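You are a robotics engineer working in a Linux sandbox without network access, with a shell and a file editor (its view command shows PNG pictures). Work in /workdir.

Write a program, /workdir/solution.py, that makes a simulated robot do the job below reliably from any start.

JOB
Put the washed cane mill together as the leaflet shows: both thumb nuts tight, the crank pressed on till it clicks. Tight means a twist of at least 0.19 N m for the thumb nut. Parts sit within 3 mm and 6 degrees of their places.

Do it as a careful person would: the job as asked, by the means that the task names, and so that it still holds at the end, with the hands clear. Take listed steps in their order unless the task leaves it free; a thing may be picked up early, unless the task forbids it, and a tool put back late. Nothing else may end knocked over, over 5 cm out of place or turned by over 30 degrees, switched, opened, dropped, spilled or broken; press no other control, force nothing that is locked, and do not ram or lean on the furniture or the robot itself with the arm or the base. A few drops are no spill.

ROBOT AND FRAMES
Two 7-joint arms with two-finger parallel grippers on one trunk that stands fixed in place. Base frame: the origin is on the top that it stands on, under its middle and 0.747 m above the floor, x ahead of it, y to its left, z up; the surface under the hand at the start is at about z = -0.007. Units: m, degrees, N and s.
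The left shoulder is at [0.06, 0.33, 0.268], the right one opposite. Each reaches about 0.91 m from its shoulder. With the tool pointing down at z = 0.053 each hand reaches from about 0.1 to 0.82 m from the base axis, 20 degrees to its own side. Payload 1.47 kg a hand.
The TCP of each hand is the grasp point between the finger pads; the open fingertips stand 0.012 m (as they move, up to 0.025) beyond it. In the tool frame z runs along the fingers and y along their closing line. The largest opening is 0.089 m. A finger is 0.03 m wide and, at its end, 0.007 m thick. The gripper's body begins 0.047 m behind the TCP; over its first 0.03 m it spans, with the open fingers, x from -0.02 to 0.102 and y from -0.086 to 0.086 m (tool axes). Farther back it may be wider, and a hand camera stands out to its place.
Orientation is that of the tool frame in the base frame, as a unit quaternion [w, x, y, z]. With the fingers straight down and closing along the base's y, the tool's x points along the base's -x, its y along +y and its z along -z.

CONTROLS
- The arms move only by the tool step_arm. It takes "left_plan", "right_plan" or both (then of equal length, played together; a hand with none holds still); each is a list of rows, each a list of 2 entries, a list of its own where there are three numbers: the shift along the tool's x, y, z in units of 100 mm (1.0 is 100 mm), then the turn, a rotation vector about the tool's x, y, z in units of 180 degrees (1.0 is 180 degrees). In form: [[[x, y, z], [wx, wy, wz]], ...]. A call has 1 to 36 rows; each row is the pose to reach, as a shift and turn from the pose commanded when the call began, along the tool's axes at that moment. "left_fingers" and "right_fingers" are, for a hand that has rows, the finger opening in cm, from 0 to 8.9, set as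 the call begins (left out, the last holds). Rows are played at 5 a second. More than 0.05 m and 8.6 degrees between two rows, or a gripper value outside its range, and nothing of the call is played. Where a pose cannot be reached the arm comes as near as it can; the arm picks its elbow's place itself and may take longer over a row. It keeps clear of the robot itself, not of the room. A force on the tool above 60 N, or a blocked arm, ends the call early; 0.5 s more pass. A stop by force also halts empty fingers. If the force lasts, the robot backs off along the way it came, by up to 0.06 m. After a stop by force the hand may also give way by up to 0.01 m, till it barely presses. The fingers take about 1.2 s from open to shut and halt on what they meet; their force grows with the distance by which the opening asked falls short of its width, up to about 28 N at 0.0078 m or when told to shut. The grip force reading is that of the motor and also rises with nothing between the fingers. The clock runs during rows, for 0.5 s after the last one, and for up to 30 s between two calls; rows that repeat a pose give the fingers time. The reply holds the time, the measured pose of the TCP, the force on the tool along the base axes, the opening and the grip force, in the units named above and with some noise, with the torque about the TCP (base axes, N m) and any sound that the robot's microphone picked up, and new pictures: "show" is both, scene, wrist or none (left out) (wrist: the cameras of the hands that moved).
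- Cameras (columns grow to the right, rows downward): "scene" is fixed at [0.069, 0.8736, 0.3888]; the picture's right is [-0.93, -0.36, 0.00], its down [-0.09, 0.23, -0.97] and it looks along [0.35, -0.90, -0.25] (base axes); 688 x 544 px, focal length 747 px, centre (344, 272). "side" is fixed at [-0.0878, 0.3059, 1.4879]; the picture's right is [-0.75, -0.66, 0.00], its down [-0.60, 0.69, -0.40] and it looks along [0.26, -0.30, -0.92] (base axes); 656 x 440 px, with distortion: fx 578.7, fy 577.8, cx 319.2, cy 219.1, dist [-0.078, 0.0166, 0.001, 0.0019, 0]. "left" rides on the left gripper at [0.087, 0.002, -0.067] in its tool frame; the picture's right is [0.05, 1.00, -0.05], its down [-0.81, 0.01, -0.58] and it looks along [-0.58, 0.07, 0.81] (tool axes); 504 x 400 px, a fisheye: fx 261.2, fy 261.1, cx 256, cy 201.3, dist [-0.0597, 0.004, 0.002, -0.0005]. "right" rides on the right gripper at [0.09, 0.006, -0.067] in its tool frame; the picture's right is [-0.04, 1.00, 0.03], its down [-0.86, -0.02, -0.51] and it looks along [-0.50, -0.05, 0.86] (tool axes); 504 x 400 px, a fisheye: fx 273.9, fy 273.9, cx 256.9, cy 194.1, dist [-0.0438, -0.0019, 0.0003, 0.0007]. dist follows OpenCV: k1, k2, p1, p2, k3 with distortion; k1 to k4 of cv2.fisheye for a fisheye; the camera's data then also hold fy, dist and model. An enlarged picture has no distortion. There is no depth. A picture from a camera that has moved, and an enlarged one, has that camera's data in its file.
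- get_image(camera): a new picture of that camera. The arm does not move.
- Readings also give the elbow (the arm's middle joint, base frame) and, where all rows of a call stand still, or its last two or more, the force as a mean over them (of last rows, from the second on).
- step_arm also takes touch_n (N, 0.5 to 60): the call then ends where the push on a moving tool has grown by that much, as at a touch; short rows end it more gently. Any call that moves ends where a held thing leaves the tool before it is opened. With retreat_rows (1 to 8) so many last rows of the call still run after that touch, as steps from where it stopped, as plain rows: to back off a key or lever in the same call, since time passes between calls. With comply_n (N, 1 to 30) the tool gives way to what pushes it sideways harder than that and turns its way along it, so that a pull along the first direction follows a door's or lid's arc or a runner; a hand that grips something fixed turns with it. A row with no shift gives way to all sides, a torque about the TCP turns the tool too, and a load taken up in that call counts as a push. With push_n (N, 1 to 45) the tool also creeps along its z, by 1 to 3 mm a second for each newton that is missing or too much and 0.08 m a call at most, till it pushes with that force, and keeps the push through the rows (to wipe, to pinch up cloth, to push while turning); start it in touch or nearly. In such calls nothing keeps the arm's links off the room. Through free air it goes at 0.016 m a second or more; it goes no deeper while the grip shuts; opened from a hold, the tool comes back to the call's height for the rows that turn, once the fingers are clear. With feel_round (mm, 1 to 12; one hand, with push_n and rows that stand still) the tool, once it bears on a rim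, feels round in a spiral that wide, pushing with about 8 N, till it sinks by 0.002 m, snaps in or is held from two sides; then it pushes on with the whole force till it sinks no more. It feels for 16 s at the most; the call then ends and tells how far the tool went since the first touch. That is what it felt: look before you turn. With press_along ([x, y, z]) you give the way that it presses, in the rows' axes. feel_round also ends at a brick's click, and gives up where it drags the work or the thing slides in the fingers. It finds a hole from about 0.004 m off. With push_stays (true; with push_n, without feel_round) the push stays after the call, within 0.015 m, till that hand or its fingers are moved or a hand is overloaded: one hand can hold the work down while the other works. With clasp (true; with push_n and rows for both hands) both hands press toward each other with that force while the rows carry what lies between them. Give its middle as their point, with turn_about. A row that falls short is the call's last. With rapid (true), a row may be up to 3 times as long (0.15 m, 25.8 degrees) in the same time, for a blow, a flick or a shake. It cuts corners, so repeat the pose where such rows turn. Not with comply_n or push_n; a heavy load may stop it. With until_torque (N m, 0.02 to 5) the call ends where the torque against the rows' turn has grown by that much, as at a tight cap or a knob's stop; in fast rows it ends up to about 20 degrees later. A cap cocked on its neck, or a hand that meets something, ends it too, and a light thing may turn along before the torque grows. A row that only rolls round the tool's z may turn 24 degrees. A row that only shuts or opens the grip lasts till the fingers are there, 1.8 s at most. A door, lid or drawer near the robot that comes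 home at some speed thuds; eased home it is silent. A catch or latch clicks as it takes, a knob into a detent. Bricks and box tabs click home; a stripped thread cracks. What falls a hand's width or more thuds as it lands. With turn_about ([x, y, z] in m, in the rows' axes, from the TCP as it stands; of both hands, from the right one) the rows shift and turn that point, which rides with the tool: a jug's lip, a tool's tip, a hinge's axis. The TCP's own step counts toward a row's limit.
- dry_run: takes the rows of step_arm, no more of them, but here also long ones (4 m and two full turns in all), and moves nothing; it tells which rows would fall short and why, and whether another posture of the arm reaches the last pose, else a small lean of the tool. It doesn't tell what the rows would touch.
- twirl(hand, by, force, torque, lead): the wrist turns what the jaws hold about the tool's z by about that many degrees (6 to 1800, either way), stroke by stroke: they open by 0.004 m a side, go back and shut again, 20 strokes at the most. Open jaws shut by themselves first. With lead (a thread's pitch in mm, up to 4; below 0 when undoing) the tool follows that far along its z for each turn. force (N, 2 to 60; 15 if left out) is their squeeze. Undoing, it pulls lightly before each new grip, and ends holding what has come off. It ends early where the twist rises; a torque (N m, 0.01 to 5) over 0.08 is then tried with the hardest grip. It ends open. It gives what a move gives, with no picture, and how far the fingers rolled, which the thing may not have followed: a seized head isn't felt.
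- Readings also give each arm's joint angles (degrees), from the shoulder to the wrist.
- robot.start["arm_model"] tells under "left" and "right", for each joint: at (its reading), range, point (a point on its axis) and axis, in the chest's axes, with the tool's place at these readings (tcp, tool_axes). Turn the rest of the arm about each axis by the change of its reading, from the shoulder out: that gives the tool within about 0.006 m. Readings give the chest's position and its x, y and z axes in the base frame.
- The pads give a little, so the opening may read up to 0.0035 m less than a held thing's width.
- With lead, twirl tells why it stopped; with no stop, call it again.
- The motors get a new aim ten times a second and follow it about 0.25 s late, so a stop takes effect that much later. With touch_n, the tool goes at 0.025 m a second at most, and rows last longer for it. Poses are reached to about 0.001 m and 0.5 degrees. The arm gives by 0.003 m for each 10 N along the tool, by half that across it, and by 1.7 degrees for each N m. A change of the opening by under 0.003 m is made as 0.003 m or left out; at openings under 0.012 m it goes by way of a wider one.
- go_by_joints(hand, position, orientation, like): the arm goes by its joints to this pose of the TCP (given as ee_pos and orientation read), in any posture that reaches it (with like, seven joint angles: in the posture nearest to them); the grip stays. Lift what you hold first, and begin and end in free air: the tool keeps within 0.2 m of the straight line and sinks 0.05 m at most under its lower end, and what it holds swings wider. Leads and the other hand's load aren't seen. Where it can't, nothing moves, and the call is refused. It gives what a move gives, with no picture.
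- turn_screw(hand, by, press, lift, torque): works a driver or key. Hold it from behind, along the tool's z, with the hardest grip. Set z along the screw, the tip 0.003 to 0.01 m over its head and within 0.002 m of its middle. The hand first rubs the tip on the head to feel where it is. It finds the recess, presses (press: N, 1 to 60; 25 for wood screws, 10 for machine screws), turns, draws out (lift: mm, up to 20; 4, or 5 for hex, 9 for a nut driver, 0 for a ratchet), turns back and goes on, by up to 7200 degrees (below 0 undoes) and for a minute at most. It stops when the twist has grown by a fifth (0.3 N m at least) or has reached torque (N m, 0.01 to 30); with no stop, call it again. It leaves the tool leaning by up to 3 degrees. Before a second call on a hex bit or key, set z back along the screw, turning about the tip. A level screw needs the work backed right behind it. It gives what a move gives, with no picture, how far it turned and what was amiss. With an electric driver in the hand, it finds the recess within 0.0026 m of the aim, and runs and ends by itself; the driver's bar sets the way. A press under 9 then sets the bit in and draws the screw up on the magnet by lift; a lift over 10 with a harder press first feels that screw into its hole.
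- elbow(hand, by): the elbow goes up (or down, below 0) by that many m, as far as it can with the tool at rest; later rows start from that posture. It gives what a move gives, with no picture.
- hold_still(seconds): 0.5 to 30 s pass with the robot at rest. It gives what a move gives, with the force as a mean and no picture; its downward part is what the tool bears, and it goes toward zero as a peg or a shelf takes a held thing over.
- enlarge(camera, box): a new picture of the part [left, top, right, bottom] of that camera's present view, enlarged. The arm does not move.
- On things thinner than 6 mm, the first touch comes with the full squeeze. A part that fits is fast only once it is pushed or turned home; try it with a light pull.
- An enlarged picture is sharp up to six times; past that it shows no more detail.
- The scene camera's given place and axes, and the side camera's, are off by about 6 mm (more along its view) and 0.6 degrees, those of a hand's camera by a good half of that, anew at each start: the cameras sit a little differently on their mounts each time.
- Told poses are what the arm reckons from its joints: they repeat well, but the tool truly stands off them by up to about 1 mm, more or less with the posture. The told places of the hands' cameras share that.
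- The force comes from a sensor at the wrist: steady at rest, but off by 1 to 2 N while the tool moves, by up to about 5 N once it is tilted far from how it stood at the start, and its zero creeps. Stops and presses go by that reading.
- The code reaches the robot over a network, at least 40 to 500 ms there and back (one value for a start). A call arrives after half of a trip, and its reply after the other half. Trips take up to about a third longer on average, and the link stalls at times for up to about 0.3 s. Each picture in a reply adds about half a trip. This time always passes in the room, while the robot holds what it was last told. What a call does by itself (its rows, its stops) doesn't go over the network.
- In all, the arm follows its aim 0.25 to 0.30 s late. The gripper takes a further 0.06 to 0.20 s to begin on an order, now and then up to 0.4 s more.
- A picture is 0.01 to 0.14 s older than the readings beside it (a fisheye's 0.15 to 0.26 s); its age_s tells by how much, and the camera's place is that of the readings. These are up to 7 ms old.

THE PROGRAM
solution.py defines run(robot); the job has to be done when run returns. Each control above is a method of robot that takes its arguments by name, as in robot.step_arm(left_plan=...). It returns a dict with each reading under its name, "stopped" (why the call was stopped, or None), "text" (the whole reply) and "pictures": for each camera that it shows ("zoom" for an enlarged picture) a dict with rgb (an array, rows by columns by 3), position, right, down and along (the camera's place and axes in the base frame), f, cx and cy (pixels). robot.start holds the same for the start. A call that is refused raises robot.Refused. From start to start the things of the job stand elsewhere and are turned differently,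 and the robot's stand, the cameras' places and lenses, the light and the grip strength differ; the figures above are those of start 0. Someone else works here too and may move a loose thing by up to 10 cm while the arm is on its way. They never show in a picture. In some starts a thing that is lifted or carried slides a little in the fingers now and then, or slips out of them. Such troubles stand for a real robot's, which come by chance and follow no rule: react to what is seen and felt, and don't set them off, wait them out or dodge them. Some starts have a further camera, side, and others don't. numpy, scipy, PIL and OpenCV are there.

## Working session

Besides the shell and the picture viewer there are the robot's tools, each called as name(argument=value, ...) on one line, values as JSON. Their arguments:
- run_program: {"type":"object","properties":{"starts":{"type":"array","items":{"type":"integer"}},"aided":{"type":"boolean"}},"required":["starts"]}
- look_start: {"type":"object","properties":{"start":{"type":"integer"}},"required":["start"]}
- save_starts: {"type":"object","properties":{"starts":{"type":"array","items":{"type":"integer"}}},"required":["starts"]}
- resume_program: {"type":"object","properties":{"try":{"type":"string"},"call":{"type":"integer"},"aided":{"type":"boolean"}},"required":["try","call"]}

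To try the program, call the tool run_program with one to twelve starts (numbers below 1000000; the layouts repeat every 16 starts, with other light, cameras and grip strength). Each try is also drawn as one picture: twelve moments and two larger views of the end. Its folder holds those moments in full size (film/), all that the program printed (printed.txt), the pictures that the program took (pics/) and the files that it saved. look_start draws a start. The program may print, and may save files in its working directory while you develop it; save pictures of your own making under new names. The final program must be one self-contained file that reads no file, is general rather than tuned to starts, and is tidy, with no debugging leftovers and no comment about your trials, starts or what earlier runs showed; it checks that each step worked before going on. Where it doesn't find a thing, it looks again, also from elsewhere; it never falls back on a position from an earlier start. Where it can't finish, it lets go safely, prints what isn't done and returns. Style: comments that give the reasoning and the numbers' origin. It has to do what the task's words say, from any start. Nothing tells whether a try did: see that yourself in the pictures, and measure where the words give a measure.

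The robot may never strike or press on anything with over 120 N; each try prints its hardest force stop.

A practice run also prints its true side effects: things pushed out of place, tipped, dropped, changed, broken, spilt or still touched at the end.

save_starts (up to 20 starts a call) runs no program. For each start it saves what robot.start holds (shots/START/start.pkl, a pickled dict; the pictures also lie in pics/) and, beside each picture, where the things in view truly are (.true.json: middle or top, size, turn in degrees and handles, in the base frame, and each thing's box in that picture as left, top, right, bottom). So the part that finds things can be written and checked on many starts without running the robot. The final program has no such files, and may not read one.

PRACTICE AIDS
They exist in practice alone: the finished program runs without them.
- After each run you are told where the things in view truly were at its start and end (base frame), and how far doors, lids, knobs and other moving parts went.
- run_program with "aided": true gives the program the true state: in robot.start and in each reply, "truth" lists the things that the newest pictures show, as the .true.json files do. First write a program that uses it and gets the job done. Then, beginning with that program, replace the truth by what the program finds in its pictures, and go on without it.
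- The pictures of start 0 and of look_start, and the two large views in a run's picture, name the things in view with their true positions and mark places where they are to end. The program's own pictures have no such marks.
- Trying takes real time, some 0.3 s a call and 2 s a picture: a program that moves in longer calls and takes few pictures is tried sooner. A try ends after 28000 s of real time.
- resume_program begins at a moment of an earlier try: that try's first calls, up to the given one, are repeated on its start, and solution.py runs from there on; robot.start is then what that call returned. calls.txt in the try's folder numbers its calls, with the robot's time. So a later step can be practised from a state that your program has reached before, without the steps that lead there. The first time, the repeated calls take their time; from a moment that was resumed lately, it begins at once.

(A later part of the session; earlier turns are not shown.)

run_program(starts=[43,101,9,14,16,20,22,28], aided=true)

```text
start 43: the program ran to its end; ended at 2149 s after 972 calls; force stops 0; side effects: none; picture: runs/037_start43/film.png
truly, at the start (base frame, m): short-axle roller middle [0.529, -0.226, 0.058], turned 112.0 degrees; long-axle roller middle [0.366, 0.244, 0.071], turned -142.0 degrees; short-axle roller middle [0.52, 0.129, 0.028], turned -89.0 degrees; flanged bush middle [0.099, 0.076, 0.01], turned -19.0 degrees; flanged bush middle [0.119, -0.238, 0.01], turned 124.0 degrees; flanged bush middle [0.447, -0.088, 0.01], turned -24.0 degrees; flanged bush middle [0.461, 0.031, 0.01], turned -155.0 degrees; flanged bush middle [0.1, 0.003, 0.01], turned 113.0 degrees; flanged bush middle [0.224, -0.042, 0.015], turned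 -26.0 degrees; mill top plate middle [0.227, -0.506, 0.021], turned -95.0 degrees; feed plate middle [0.357, -0.592, 0.042], turned -94.0 degrees; juice chute middle [0.397, -0.763, 0.009], turned 22.0 degrees; tasting cup middle [0.063, -0.516, 0.015], turned 145.0 degrees; juice strainer middle [0.289, -0.573, 0.015], turned -9.0 degrees; thumb nut middle [0.365, -0.189, 0.009], turned 158.0 degrees; thumb nut middle [0.438, -0.331, 0.008], turned 165.0 degrees
truly, at the end (base frame, m): short-axle roller middle [0.315, -0.161, 0.1], turned 142.0 degrees; long-axle roller middle [0.312, -0.218, 0.112], turned 172.0 degrees; short-axle roller middle [0.308, -0.273, 0.1], turned 142.0 degrees; flanged bush middle [0.312, -0.218, 0.146], turned -49.0 degrees; flanged bush middle [0.307, -0.273, 0.146], turned 104.0 degrees; flanged bush middle [0.315, -0.161, 0.047], turned 27.0 degrees; flanged bush middle [0.312, -0.218, 0.047], turned -160.0 degrees; flanged bush middle [0.315, -0.161, 0.146], turned 159.0 degrees; flanged bush middle [0.308, -0.273, 0.047], turned -29.0 degrees; mill top plate middle [0.311, -0.217, 0.142], turned 86.0 degrees; feed plate middle [0.268, -0.186, 0.072], turned 86.0 degrees; juice chute middle [0.238, -0.272, 0.045], turned -94.0 degrees; tasting cup middle [0.202, -0.269, 0.019], turned -56.0 degrees; juice strainer middle [0.201, -0.269, 0.035], turned 119.0 degrees; thumb nut middle [0.304, -0.328, 0.156], turned -160.0 degrees; thumb nut middle [0.319, -0.107, 0.156], turned 64.0 degrees

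start 101: the program ran to its end; ended at 1928 s after 890 calls; force stops 0; side effects: none; picture: runs/037_start101/film.png
truly, at the start (base frame, m): short-axle roller middle [0.487, -0.039, 0.049], turned 24.0 degrees; long-axle roller middle [0.111, 0.202, 0.062], turned 25.0 degrees; short-axle roller middle [0.461, 0.068, 0.049], turned 90.0 degrees; flanged bush middle [0.578, 0.008, 0.0], turned 73.0 degrees; flanged bush middle [0.35, 0.18, 0.006], turned -63.0 degrees; flanged bush middle [0.509, 0.291, 0.004], turned 73.0 degrees; flanged bush middle [0.535, 0.365, 0.0], turned -76.0 degrees; flanged bush middle [0.448, 0.368, 0.0], turned -162.0 degrees; flanged bush middle [0.185, 0.008, 0.0], turned 96.0 degrees; mill top plate middle [0.242, -0.338, 0.012], turned -96.0 degrees; feed plate middle [0.361, -0.427, 0.033], turned -100.0 degrees; juice chute middle [0.363, -0.611, 0.0], turned 154.0 degrees; tasting cup middle [0.108, -0.114, 0.006], turned 51.0 degrees; juice strainer middle [0.2, -0.536, 0.0], turned -62.0 degrees; thumb nut middle [0.046, -0.184, -0.002], turned 147.0 degrees; thumb nut middle [0.322, -0.379, 0.004], turned 153.0 degrees
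truly, at the end (base frame, m): short-axle roller middle [0.329, -0.115, 0.091], turned -5.0 degrees; long-axle roller middle [0.339, -0.06, 0.104], turned 49.0 degrees; short-axle roller middle [0.348, -0.004, 0.091], turned 72.0 degrees; flanged bush middle [0.348, -0.004, 0.038], turned 111.0 degrees; flanged bush middle [0.329, -0.115, 0.038], turned -133.0 degrees; flanged bush middle [0.329, -0.115, 0.137], turned 96.0 degrees; flanged bush middle [0.339, -0.059, 0.038], turned -70.0 degrees; flanged bush middle [0.348, -0.004, 0.137], turned 97.0 degrees; flanged bush middle [0.339, -0.059, 0.137], turned 96.0 degrees; mill top plate middle [0.338, -0.059, 0.133], turned -100.0 degrees; feed plate middle [0.298, -0.024, 0.063], turned 80.0 degrees; juice chute middle [0.26, -0.106, 0.036], turned -100.0 degrees; tasting cup middle [0.223, -0.1, 0.01], turned 147.0 degrees; juice strainer middle [0.223, -0.1, 0.026], turned 108.0 degrees; thumb nut middle [0.32, -0.169, 0.147], turned -55.0 degrees; thumb nut middle [0.357, 0.05, 0.147], turned 64.0 degrees

start 9: the program ran to its end; ended at 1874 s after 846 calls; force stops 0; side effects: none; picture: runs/037_start9/film.png
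truly, at the start (base frame, m): short-axle roller middle [0.274, 0.461, 0.032], turned 82.0 degrees; long-axle roller middle [0.514, 0.17, 0.068], turned 180.0 degrees; short-axle roller middle [0.296, 0.278, 0.056], turned -93.0 degrees; flanged bush middle [0.203, 0.192, 0.009], turned 8.0 degrees; flanged bush middle [0.115, 0.448, 0.009], turned -73.0 degrees; flanged bush middle [0.218, 0.129, 0.009], turned -96.0 degrees; flanged bush middle [0.231, 0.538, 0.009], turned 170.0 degrees; flanged bush middle [0.366, 0.614, 0.009], turned 173.0 degrees; flanged bush middle [0.194, 0.259, 0.009], turned -7.0 degrees; mill top plate middle [0.251, -0.187, 0.02], turned -93.0 degrees; feed plate middle [0.39, -0.238, 0.04], turned -77.0 degrees; juice chute middle [0.453, -0.25, 0.011], turned -45.0 degrees; tasting cup middle [0.342, -0.426, 0.015], turned 84.0 degrees; juice strainer middle [0.34, -0.138, 0.014], turned 45.0 degrees; thumb nut middle [0.466, -0.392, 0.007], turned -70.0 degrees; thumb nut middle [0.423, 0.001, 0.007], turned -143.0 degrees
truly, at the end (base frame, m): short-axle roller middle [0.329, 0.062, 0.096], turned 79.0 degrees; long-axle roller middle [0.331, 0.117, 0.108], turned 165.0 degrees; short-axle roller middle [0.333, 0.17, 0.096], turned -103.0 degrees; flanged bush middle [0.331, 0.117, 0.15], turned 80.0 degrees; flanged bush middle [0.33, 0.062, 0.14], turned -166.0 degrees; flanged bush middle [0.332, 0.17, 0.045], turned -67.0 degrees; flanged bush middle [0.329, 0.062, 0.045], turned 50.0 degrees; flanged bush middle [0.331, 0.117, 0.045], turned 134.0 degrees; flanged bush middle [0.333, 0.17, 0.14], turned 14.0 degrees; mill top plate middle [0.331, 0.117, 0.136], turned -92.0 degrees; feed plate middle [0.288, 0.144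, 0.069], turned 89.0 degrees; juice chute middle [0.263, 0.061, 0.043], turned -91.0 degrees; tasting cup middle [0.227, 0.062, 0.019], turned -113.0 degrees; juice strainer middle [0.227, 0.062, 0.033], turned 167.0 degrees; thumb nut middle [0.328, 0.01, 0.15], turned -166.0 degrees; thumb nut middle [0.334, 0.223, 0.15], turned 120.0 degrees

start 14: the program ran to its end; ended at 2062 s after 993 calls; force stops 0; side effects: none; picture: runs/037_start14/film.png
truly, at the start (base frame, m): short-axle roller middle [0.562, -0.005, 0.058], turned -143.0 degrees; long-axle roller middle [0.429, 0.414, 0.07], turned -45.0 degrees; short-axle roller middle [0.462, 0.205, 0.058], turned -88.0 degrees; flanged bush middle [0.141, 0.149, 0.009], turned -129.0 degrees; flanged bush middle [0.275, -0.053, 0.009], turned -139.0 degrees; flanged bush middle [0.213, 0.054, 0.009], turned -6.0 degrees; flanged bush middle [0.167, 0.312, 0.011], turned -61.0 degrees; flanged bush middle [0.42, -0.281, 0.015], turned -178.0 degrees; flanged bush middle [0.195, 0.174, 0.009], turned -8.0 degrees; mill top plate middle [0.316, -0.353, 0.021], turned -84.0 degrees; feed plate middle [0.476, -0.395, 0.042], turned -83.0 degrees; juice chute middle [0.416, -0.346, 0.015], turned -46.0 degrees; tasting cup middle [0.131, -0.189, 0.015], turned -70.0 degrees; juice strainer middle [0.417, -0.566, 0.009], turned -11.0 degrees; thumb nut middle [0.23, 0.244, 0.013], turned 76.0 degrees; thumb nut middle [0.453, -0.128, 0.008], turned 42.0 degrees
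truly, at the end (base frame, m): short-axle roller middle [0.34, 0.004, 0.099], turned -122.0 degrees; long-axle roller middle [0.347, -0.051, 0.111], turned -106.0 degrees; short-axle roller middle [0.353, -0.106, 0.099], turned -125.0 degrees; flanged bush middle [0.347, -0.051, 0.144], turned -157.0 degrees; flanged bush middle [0.339, 0.004, 0.144], turned -22.0 degrees; flanged bush middle [0.34, 0.004, 0.046], turned -12.0 degrees; flanged bush middle [0.353, -0.106, 0.144], turned -67.0 degrees; flanged bush middle [0.346, -0.051, 0.047], turned 112.0 degrees; flanged bush middle [0.353, -0.106, 0.046], turned -136.0 degrees; mill top plate middle [0.346, -0.051, 0.14], turned 97.0 degrees; feed plate middle [0.298, -0.03, 0.071], turned 97.0 degrees; juice chute middle [0.286, -0.117, 0.044], turned -83.0 degrees; tasting cup middle [0.25, -0.122, 0.019], turned 156.0 degrees; juice strainer middle [0.25, -0.122, 0.034], turned 88.0 degrees; thumb nut middle [0.36, -0.159, 0.154], turned -159.0 degrees; thumb nut middle [0.333, 0.057, 0.154], turned -180.0 degrees

start 16: the program ran to its end; ended at 2858 s after 1360 calls; force stops 0; side effects: none; picture: runs/037_start16/film.png
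truly, at the start (base frame, m): short-axle roller middle [0.48, -0.138, 0.051], turned -14.0 degrees; long-axle roller middle [0.346, 0.36, 0.063], turned -150.0 degrees; short-axle roller middle [0.139, -0.002, 0.051], turned -66.0 degrees; flanged bush middle [0.22, -0.025, 0.003], turned -8.0 degrees; flanged bush middle [0.244, -0.084, 0.003], turned -116.0 degrees; flanged bush middle [0.543, -0.065, 0.003], turned 47.0 degrees; flanged bush middle [0.424, -0.05, 0.003], turned -96.0 degrees; flanged bush middle [0.48, 0.319, 0.003], turned 169.0 degrees; flanged bush middle [0.585, 0.104, 0.003], turned 61.0 degrees; mill top plate middle [0.201, -0.431, 0.014], turned -91.0 degrees; feed plate middle [0.333, -0.521, 0.035], turned -94.0 degrees; juice chute middle [0.408, -0.667, 0.002], turned -176.0 degrees; tasting cup middle [0.444, -0.415, 0.008], turned -5.0 degrees; juice strainer middle [0.276, -0.66, 0.002], turned -48.0 degrees; thumb nut middle [0.351, -0.389, 0.006], turned -127.0 degrees; thumb nut middle [0.429, -0.552, 0.001], turned -20.0 degrees
truly, at the end (base frame, m): short-axle roller middle [0.34, -0.083, 0.092], turned -19.0 degrees; long-axle roller middle [0.331, -0.139, 0.104], turned -165.0 degrees; short-axle roller middle [0.322, -0.195, 0.092], turned -120.0 degrees; flanged bush middle [0.34, -0.083, 0.138], turned -20.0 degrees; flanged bush middle [0.34, -0.083, 0.04], turned -79.0 degrees; flanged bush middle [0.331, -0.139, 0.04], turned 71.0 degrees; flanged bush middle [0.322, -0.195, 0.138], turned 96.0 degrees; flanged bush middle [0.331, -0.14, 0.137], turned 125.0 degrees; flanged bush middle [0.322, -0.194, 0.04], turned -54.0 degrees; mill top plate middle [0.33, -0.139, 0.133], turned 80.0 degrees; feed plate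 middle [0.29, -0.104, 0.064], turned -99.0 degrees; juice chute middle [0.253, -0.185, 0.038], turned -99.0 degrees; tasting cup middle [0.217, -0.179, 0.012], turned 37.0 degrees; juice strainer middle [0.217, -0.179, 0.027], turned 121.0 degrees; thumb nut middle [0.348, -0.03, 0.147], turned 7.0 degrees; thumb nut middle [0.313, -0.246, 0.147], turned 119.0 degrees

start 20: the program ran to its end; ended at 2205 s after 800 calls; force stops 0; side effects: none; picture: runs/037_start20/film.png
truly, at the start (base frame, m): short-axle roller middle [0.301, 0.263, 0.049], turned -180.0 degrees; long-axle roller middle [0.181, 0.257, 0.061], turned 127.0 degrees; short-axle roller middle [0.532, 0.645, 0.049], turned -122.0 degrees; flanged bush middle [0.627, 0.253, 0.001], turned 54.0 degrees; flanged bush middle [0.546, 0.292, 0.001], turned 71.0 degrees; flanged bush middle [0.48, 0.201, 0.001], turned 176.0 degrees; flanged bush middle [0.247, 0.52, 0.001], turned -90.0 degrees; flanged bush middle [0.3, 0.653, 0.001], turned -4.0 degrees; flanged bush middle [0.343, 0.452, 0.007], turned -30.0 degrees; mill top plate middle [0.208, -0.101, 0.013], turned -89.0 degrees; feed plate middle [0.376, -0.193, 0.033], turned -99.0 degrees; juice chute middle [0.439, 0.073, 0.001], turned -168.0 degrees; tasting cup middle [0.292, -0.109, 0.013], turned 96.0 degrees; juice strainer middle [0.228, -0.354, 0.001], turned 160.0 degrees; thumb nut middle [0.469, 0.127, -0.001], turned 80.0 degrees; thumb nut middle [0.373, -0.373, -0.001], turned 176.0 degrees
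truly, at the end (base frame, m): short-axle roller middle [0.344, 0.124, 0.089], turned 122.0 degrees; long-axle roller middle [0.359, 0.178, 0.102], turned 143.0 degrees; short-axle roller middle [0.372, 0.231, 0.089], turned 174.0 degrees; flanged bush middle [0.359, 0.178, 0.038], turned 28.0 degrees; flanged bush middle [0.373, 0.231, 0.038], turned 136.0 degrees; flanged bush middle [0.344, 0.124, 0.038], turned 121.0 degrees; flanged bush middle [0.344, 0.124, 0.134], turned -163.0 degrees; flanged bush middle [0.372, 0.231, 0.134], turned -60.0 degrees; flanged bush middle [0.358, 0.178, 0.134], turned -76.0 degrees; mill top plate middle [0.358, 0.178, 0.13], turned -105.0 degrees; feed plate middle [0.322, 0.215, 0.062], turned 75.0 degrees; juice chute middle [0.278, 0.139, 0.036], turned -105.0 degrees; tasting cup middle [0.243, 0.149, 0.011], turned -132.0 degrees; juice strainer middle [0.243, 0.149, 0.026], turned -5.0 degrees; thumb nut middle [0.386, 0.282, 0.144], turned -82.0 degrees; thumb nut middle [0.331, 0.073, 0.144], turned 124.0 degrees

start 22: the program ran to its end; ended at 1979 s after 800 calls; force stops 0; side effects: none; picture: runs/037_start22/film.png
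truly, at the start (base frame, m): short-axle roller middle [0.301, 0.418, 0.06], turned 80.0 degrees; long-axle roller middle [0.293, 0.258, 0.072], turned -170.0 degrees; short-axle roller middle [0.076, 0.104, 0.055], turned 95.0 degrees; flanged bush middle [0.221, 0.252, 0.014], turned 26.0 degrees; flanged bush middle [0.15, 0.105, 0.008], turned -55.0 degrees; flanged bush middle [0.536, 0.346, 0.008], turned -35.0 degrees; flanged bush middle [0.301, 0.534, 0.008], turned 88.0 degrees; flanged bush middle [0.224, 0.108, 0.008], turned 114.0 degrees; flanged bush middle [0.52, 0.152, 0.008], turned 64.0 degrees; mill top plate middle [0.235, -0.268, 0.019], turned -91.0 degrees; feed plate middle [0.384, -0.291, 0.039], turned -87.0 degrees; juice chute middle [0.42, -0.495, 0.007], turned 74.0 degrees; tasting cup middle [0.376, -0.005, 0.014], turned 112.0 degrees; juice strainer middle [0.302, -0.51, 0.007], turned 176.0 degrees; thumb nut middle [0.426, -0.104, 0.006], turned -57.0 degrees; thumb nut middle [0.15, -0.15, 0.006], turned 125.0 degrees
truly, at the end (base frame, m): short-axle roller middle [0.304, 0.099, 0.094], turned 25.0 degrees; long-axle roller middle [0.302, 0.045, 0.106], turned 163.0 degrees; short-axle roller middle [0.3, -0.008, 0.094], turned 103.0 degrees; flanged bush middle [0.3, -0.008, 0.138], turned 66.0 degrees; flanged bush middle [0.304, 0.099, 0.138], turned 14.0 degrees; flanged bush middle [0.302, 0.045, 0.044], turned -68.0 degrees; flanged bush middle [0.3, -0.008, 0.044], turned -33.0 degrees; flanged bush middle [0.303, 0.045, 0.138], turned 41.0 degrees; flanged bush middle [0.304, 0.099, 0.044], turned 119.0 degrees; mill top plate middle [0.302, 0.045, 0.134], turned -92.0 degrees; feed plate middle [0.26, 0.074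, 0.067], turned 88.0 degrees; juice chute middle [0.234, -0.008, 0.042], turned -92.0 degrees; tasting cup middle [0.199, -0.006, 0.017], turned 6.0 degrees; juice strainer middle [0.199, -0.006, 0.032], turned -6.0 degrees; thumb nut middle [0.307, 0.151, 0.147], turned -45.0 degrees; thumb nut middle [0.298, -0.06, 0.147], turned 128.0 degrees

start 28: the program ran to its end; ended at 1222 s after 889 calls; force stops 0; side effects: none; picture: runs/037_start28/film.png
truly, at the start (base frame, m): short-axle roller middle [0.274, 0.269, 0.032], turned -100.0 degrees; long-axle roller middle [0.195, 0.05, 0.068], turned 108.0 degrees; short-axle roller middle [0.539, 0.294, 0.056], turned -80.0 degrees; flanged bush middle [0.327, 0.2, 0.014], turned -4.0 degrees; flanged bush middle [0.422, 0.46, 0.009], turned 41.0 degrees; flanged bush middle [0.16, -0.114, 0.009], turned -158.0 degrees; flanged bush middle [0.224, 0.437, 0.009], turned -54.0 degrees; flanged bush middle [0.293, 0.147, 0.009], turned 36.0 degrees; flanged bush middle [0.517, 0.035, 0.009], turned -44.0 degrees; mill top plate middle [0.262, -0.306, 0.02], turned -91.0 degrees; feed plate middle [0.382, -0.356, 0.04], turned -88.0 degrees; juice chute middle [0.458, -0.299, 0.01], turned -51.0 degrees; tasting cup middle [0.144, -0.216, 0.014], turned 97.0 degrees; juice strainer middle [0.423, -0.535, 0.008], turned -65.0 degrees; thumb nut middle [0.391, -0.259, 0.012], turned 142.0 degrees; thumb nut middle [0.496, -0.182, 0.007], turned 53.0 degrees
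truly, at the end (base frame, m): 
Stopped: no short-axle roller is to be seen
```

```bash
cd /workdir && ls runs | tail -12 && cat lg.sh && ./lg.sh 037_start28 | cut -c1-200 | head -70
```

```text
036_start27
036_start30
036_start43
036_start9
037_start101
037_start14
037_start16
037_start20
037_start22
037_start28
037_start43
037_start9
#!/bin/bash
# lg.sh RUN_startS : carries and troubles, compact
grep -n "== carry\|TROUBLE\|CRASH" /workdir/runs/$1/log.txt | sed -E 's/ cpu[0-9]+//; s/short-axle roller/SR/g; s/long-axle roller/LR/g; s/== carry [^|]*\|/>/; s/([0-9])\.[0-9]+/\1/g; s/ +/ /g' | cut -c1-150
27:[144s c131] > bush [516 35 8. ] left cost 6 w 26 lean 0 0 final
49:[231s c166] > bush [421 460 7] left cost 6 w 26 lean 0 0 final
53:[247s c172] TROUBLE the bush isn't where it was seen
56:[258s c185] > bush [459 500 9] left cost 6 w 26 lean 0 0 final
87:[344s c234] > bush [326 200 13] left cost 6 w 26 lean 0 0 final
93:[372s c249] TROUBLE the bush slipped out of the fingers
96:[385s c262] > bush [ 159 -113 8] left cost 7 w 26 lean 0 0 final
118:[443s c293] > LR [194 51 65] left cost 4 w 11 lean 0 0 final
138:[488s c319] > SR [538 294 55] left cost 4 w 11 lean 0 0 final
159:[572s c361] > SR [274 269 32] left cost 12 w 47 lean 24 60 [ 0 0 -0. ]
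172:[623s c384] > SR [500 519 55] left cost 4 w 11 lean 0 0 final
178:[644s c394] TROUBLE the SR slipped out of the fingers
```

```bash
cd /workdir && wc -l src/* && ./lg.sh 037_start9 | cut -c1-200 | head -70
```

```text
    86 src/a_geom.py
   214 src/b_solids.py
   160 src/c_parts.py
   137 src/d_vision.py
   178 src/e_search.py
   273 src/f_arm.py
   185 src/g_scene.py
   214 src/h_plan.py
   182 src/i_crew.py
   463 src/j_job.py
  2092 total
28:[174s c134] > bush [366 614 8] left cost 6 w 26 lean 0 0 final
32:[221s c140] TROUBLE the bush isn't where it was seen
35:[234s c153] > bush [272 647 8] left cost 6 w 26 lean 0 0 final
65:[308s c194] > bush [218 128 8] right cost 6 w 26 lean 0 0 final
95:[390s c237] > bush [231 538 8] left cost 6 w 26 lean 0 0 final
120:[458s c272] > LR [514 170 66 ] left cost 4 w 11 lean 0 0 final
140:[508s c297] > SR [295 278 54] left cost 4 w 11 lean 0 0 final
162:[576s c335] > SR [273 461 31] left cost 13 w 47 lean 27 60 [ 0 0 -0. ]
175:[634s c357] > SR [520 179 55 ] left cost 4 w 11 lean 0 0 final
195:[686s c383] > feed plate [ 389 -238 39] right cost 5 w 47 lean 0 0 final
219:[765s c427] > cup [ 341 -426 14] right cost 4 w 49 lean 0 0 final
239:[821s c454] > strainer [ 340 -138 14] right cost 5 w 52 lean 0 0 final
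259:[874s c481] > chute [ 452 -251 11] right cost 5 w 26 lean 10 0 final
294:[964s c529] > top plate [ 250 -187 19] left cost 4 w 39 lean 0 0 final
314:[1023s c559] > bush [202 191 8] right cost 7 w 26 lean 0 0 final
349:[1176s c637] > bush [194 259 8] left cost 11 w 26 lean 30 30 final
374:[1256s c679] > bush [114 448 8] left cost 12 w 26 lean 30 30 final
398:[1322s c712] > thumb nut [422 0 7] left cost 5 w 28 lean 0 0 final
420:[1504s c739] > thumb nut [ 465 -392 6] right cost 5 w 28 lean 0 0 final
443:[1722s c781] > crank [ 143 -165 8] left cost 14 w 18 lean 29 60 [0 0 0. ]
456:[1777s c803] > crank [140 -0 25] right cost 5 w 13 lean 10 15 final
```

```bash
cd /workdir && sed -n 157,215p runs/037_start28/log.txt | cut -c1-210; cat runs/037_start28/printed.txt | head
```

```text
[539s c345 cpu50] home [-0.12  0.09 -0.29] [-0.03 -0.02 -0.  ]
[572s c361 cpu52] locate short-axle roller 0.81 1174 [-0.52 -0.03 -0.74] tilt 84.52 z 5.89
[572s c361 cpu54] == carry short-axle roller in its bush (right) | short-axle roller [274.23 269.08  32.31] left cost 12.21 w 47.2 lean 24.56 60.0 [ 0.5   0.52 -0.  ]
[578s c366 cpu54] locate short-axle roller 0.81 387 [-0.15  0.53 -0.15] tilt 84.57 z 5.78
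[586s c367 cpu54] home [ 0.15  0.25 -0.26] [-0.02 -0.1   0.14]
[586s c368 cpu54] locate short-axle roller 0.83 372 [-0.28 -0.24  0.27] tilt 84.46 z 5.97
[588s c369 cpu54] home [-0.34 -0.41  0.08] [-0.02  0.02  0.1 ]
[593s c371 cpu54] closed 47.7 for 48.11 [-0.3  0.1  0.4]
[597s c372 cpu54] home [-0.04 -0.31  0.54] [-0.02  0.02  0.1 ]
[597s c373 cpu54] hold 0.78 314 [-0.31 -0.17 -0.05] [ 0.33  0.06 -0.02]
[603s c376 cpu55] hold 0.78 313 [-0.13  0.01  0.16] [-0.09  0.08 -0.01]
[614s c380 cpu55] hold 0.75 313 [-0.14 -0.    0.03] [ 0.04 -0.1  -0.03]
[615s c381 cpu55] home [-0.2  -0.08 -0.39] [ 0.17 -0.01  0.2 ]
[618s c382 cpu55] down [ 0.06 -0.51 -0.63] [-1.3  0.7 -3.4]
[623s c384 cpu55] home [ 0.3   0.12 -0.27] [ 0.17 -0.01  0.2 ]
[623s c384 cpu55] == carry short-axle roller in its bush (right) | short-axle roller [500.05 519.32  55.95] left cost 4.54 w 11.3 lean 0.17 0.06 final
[630s c388 cpu55] locate short-axle roller 0.79 335 [-0.41  1.17 -0.92] tilt 0.12 z -0.92
[638s c389 cpu55] home [-0.33 -0.29 -0.95] [-0.03  0.11 -0.29]
[638s c390 cpu55] locate short-axle roller 0.83 362 [-0.21 -0.75  0.34] tilt 0.07 z -0.57
[640s c391 cpu55] home [ 0.38 -0.15  0.6 ] [-0.   -0.    0.18]
[644s c393 cpu55] closed 11.5 for 11.52 [ 0.7  0.2 -0.2]
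[644s c394 cpu55] TROUBLE the short-axle roller slipped out of the fingers
[719s c493 cpu57] leaflet 224
[719s c493 cpu57] [128 568] [214.44 211.7 ]
[812s c571 cpu84] leaflet 224
[812s c571 cpu84] [128 568] [214.34 211.61]
[915s c653 cpu128] leaflet 218
[915s c653 cpu128] [128 568] [213.84 211.49]
[1001s c728 cpu188] leaflet 223
[1001s c728 cpu188] [128 568] [214.3  211.58]
[1089s c806 cpu209] leaflet 220
[1089s c806 cpu209] [128 568] [213.84 211.58]
[1186s c887 cpu247] leaflet 214
[1186s c887 cpu247] [128 568] [213.36 211.56]
[1222s c889 cpu298] END
Stopped: no short-axle roller is to be seen
```

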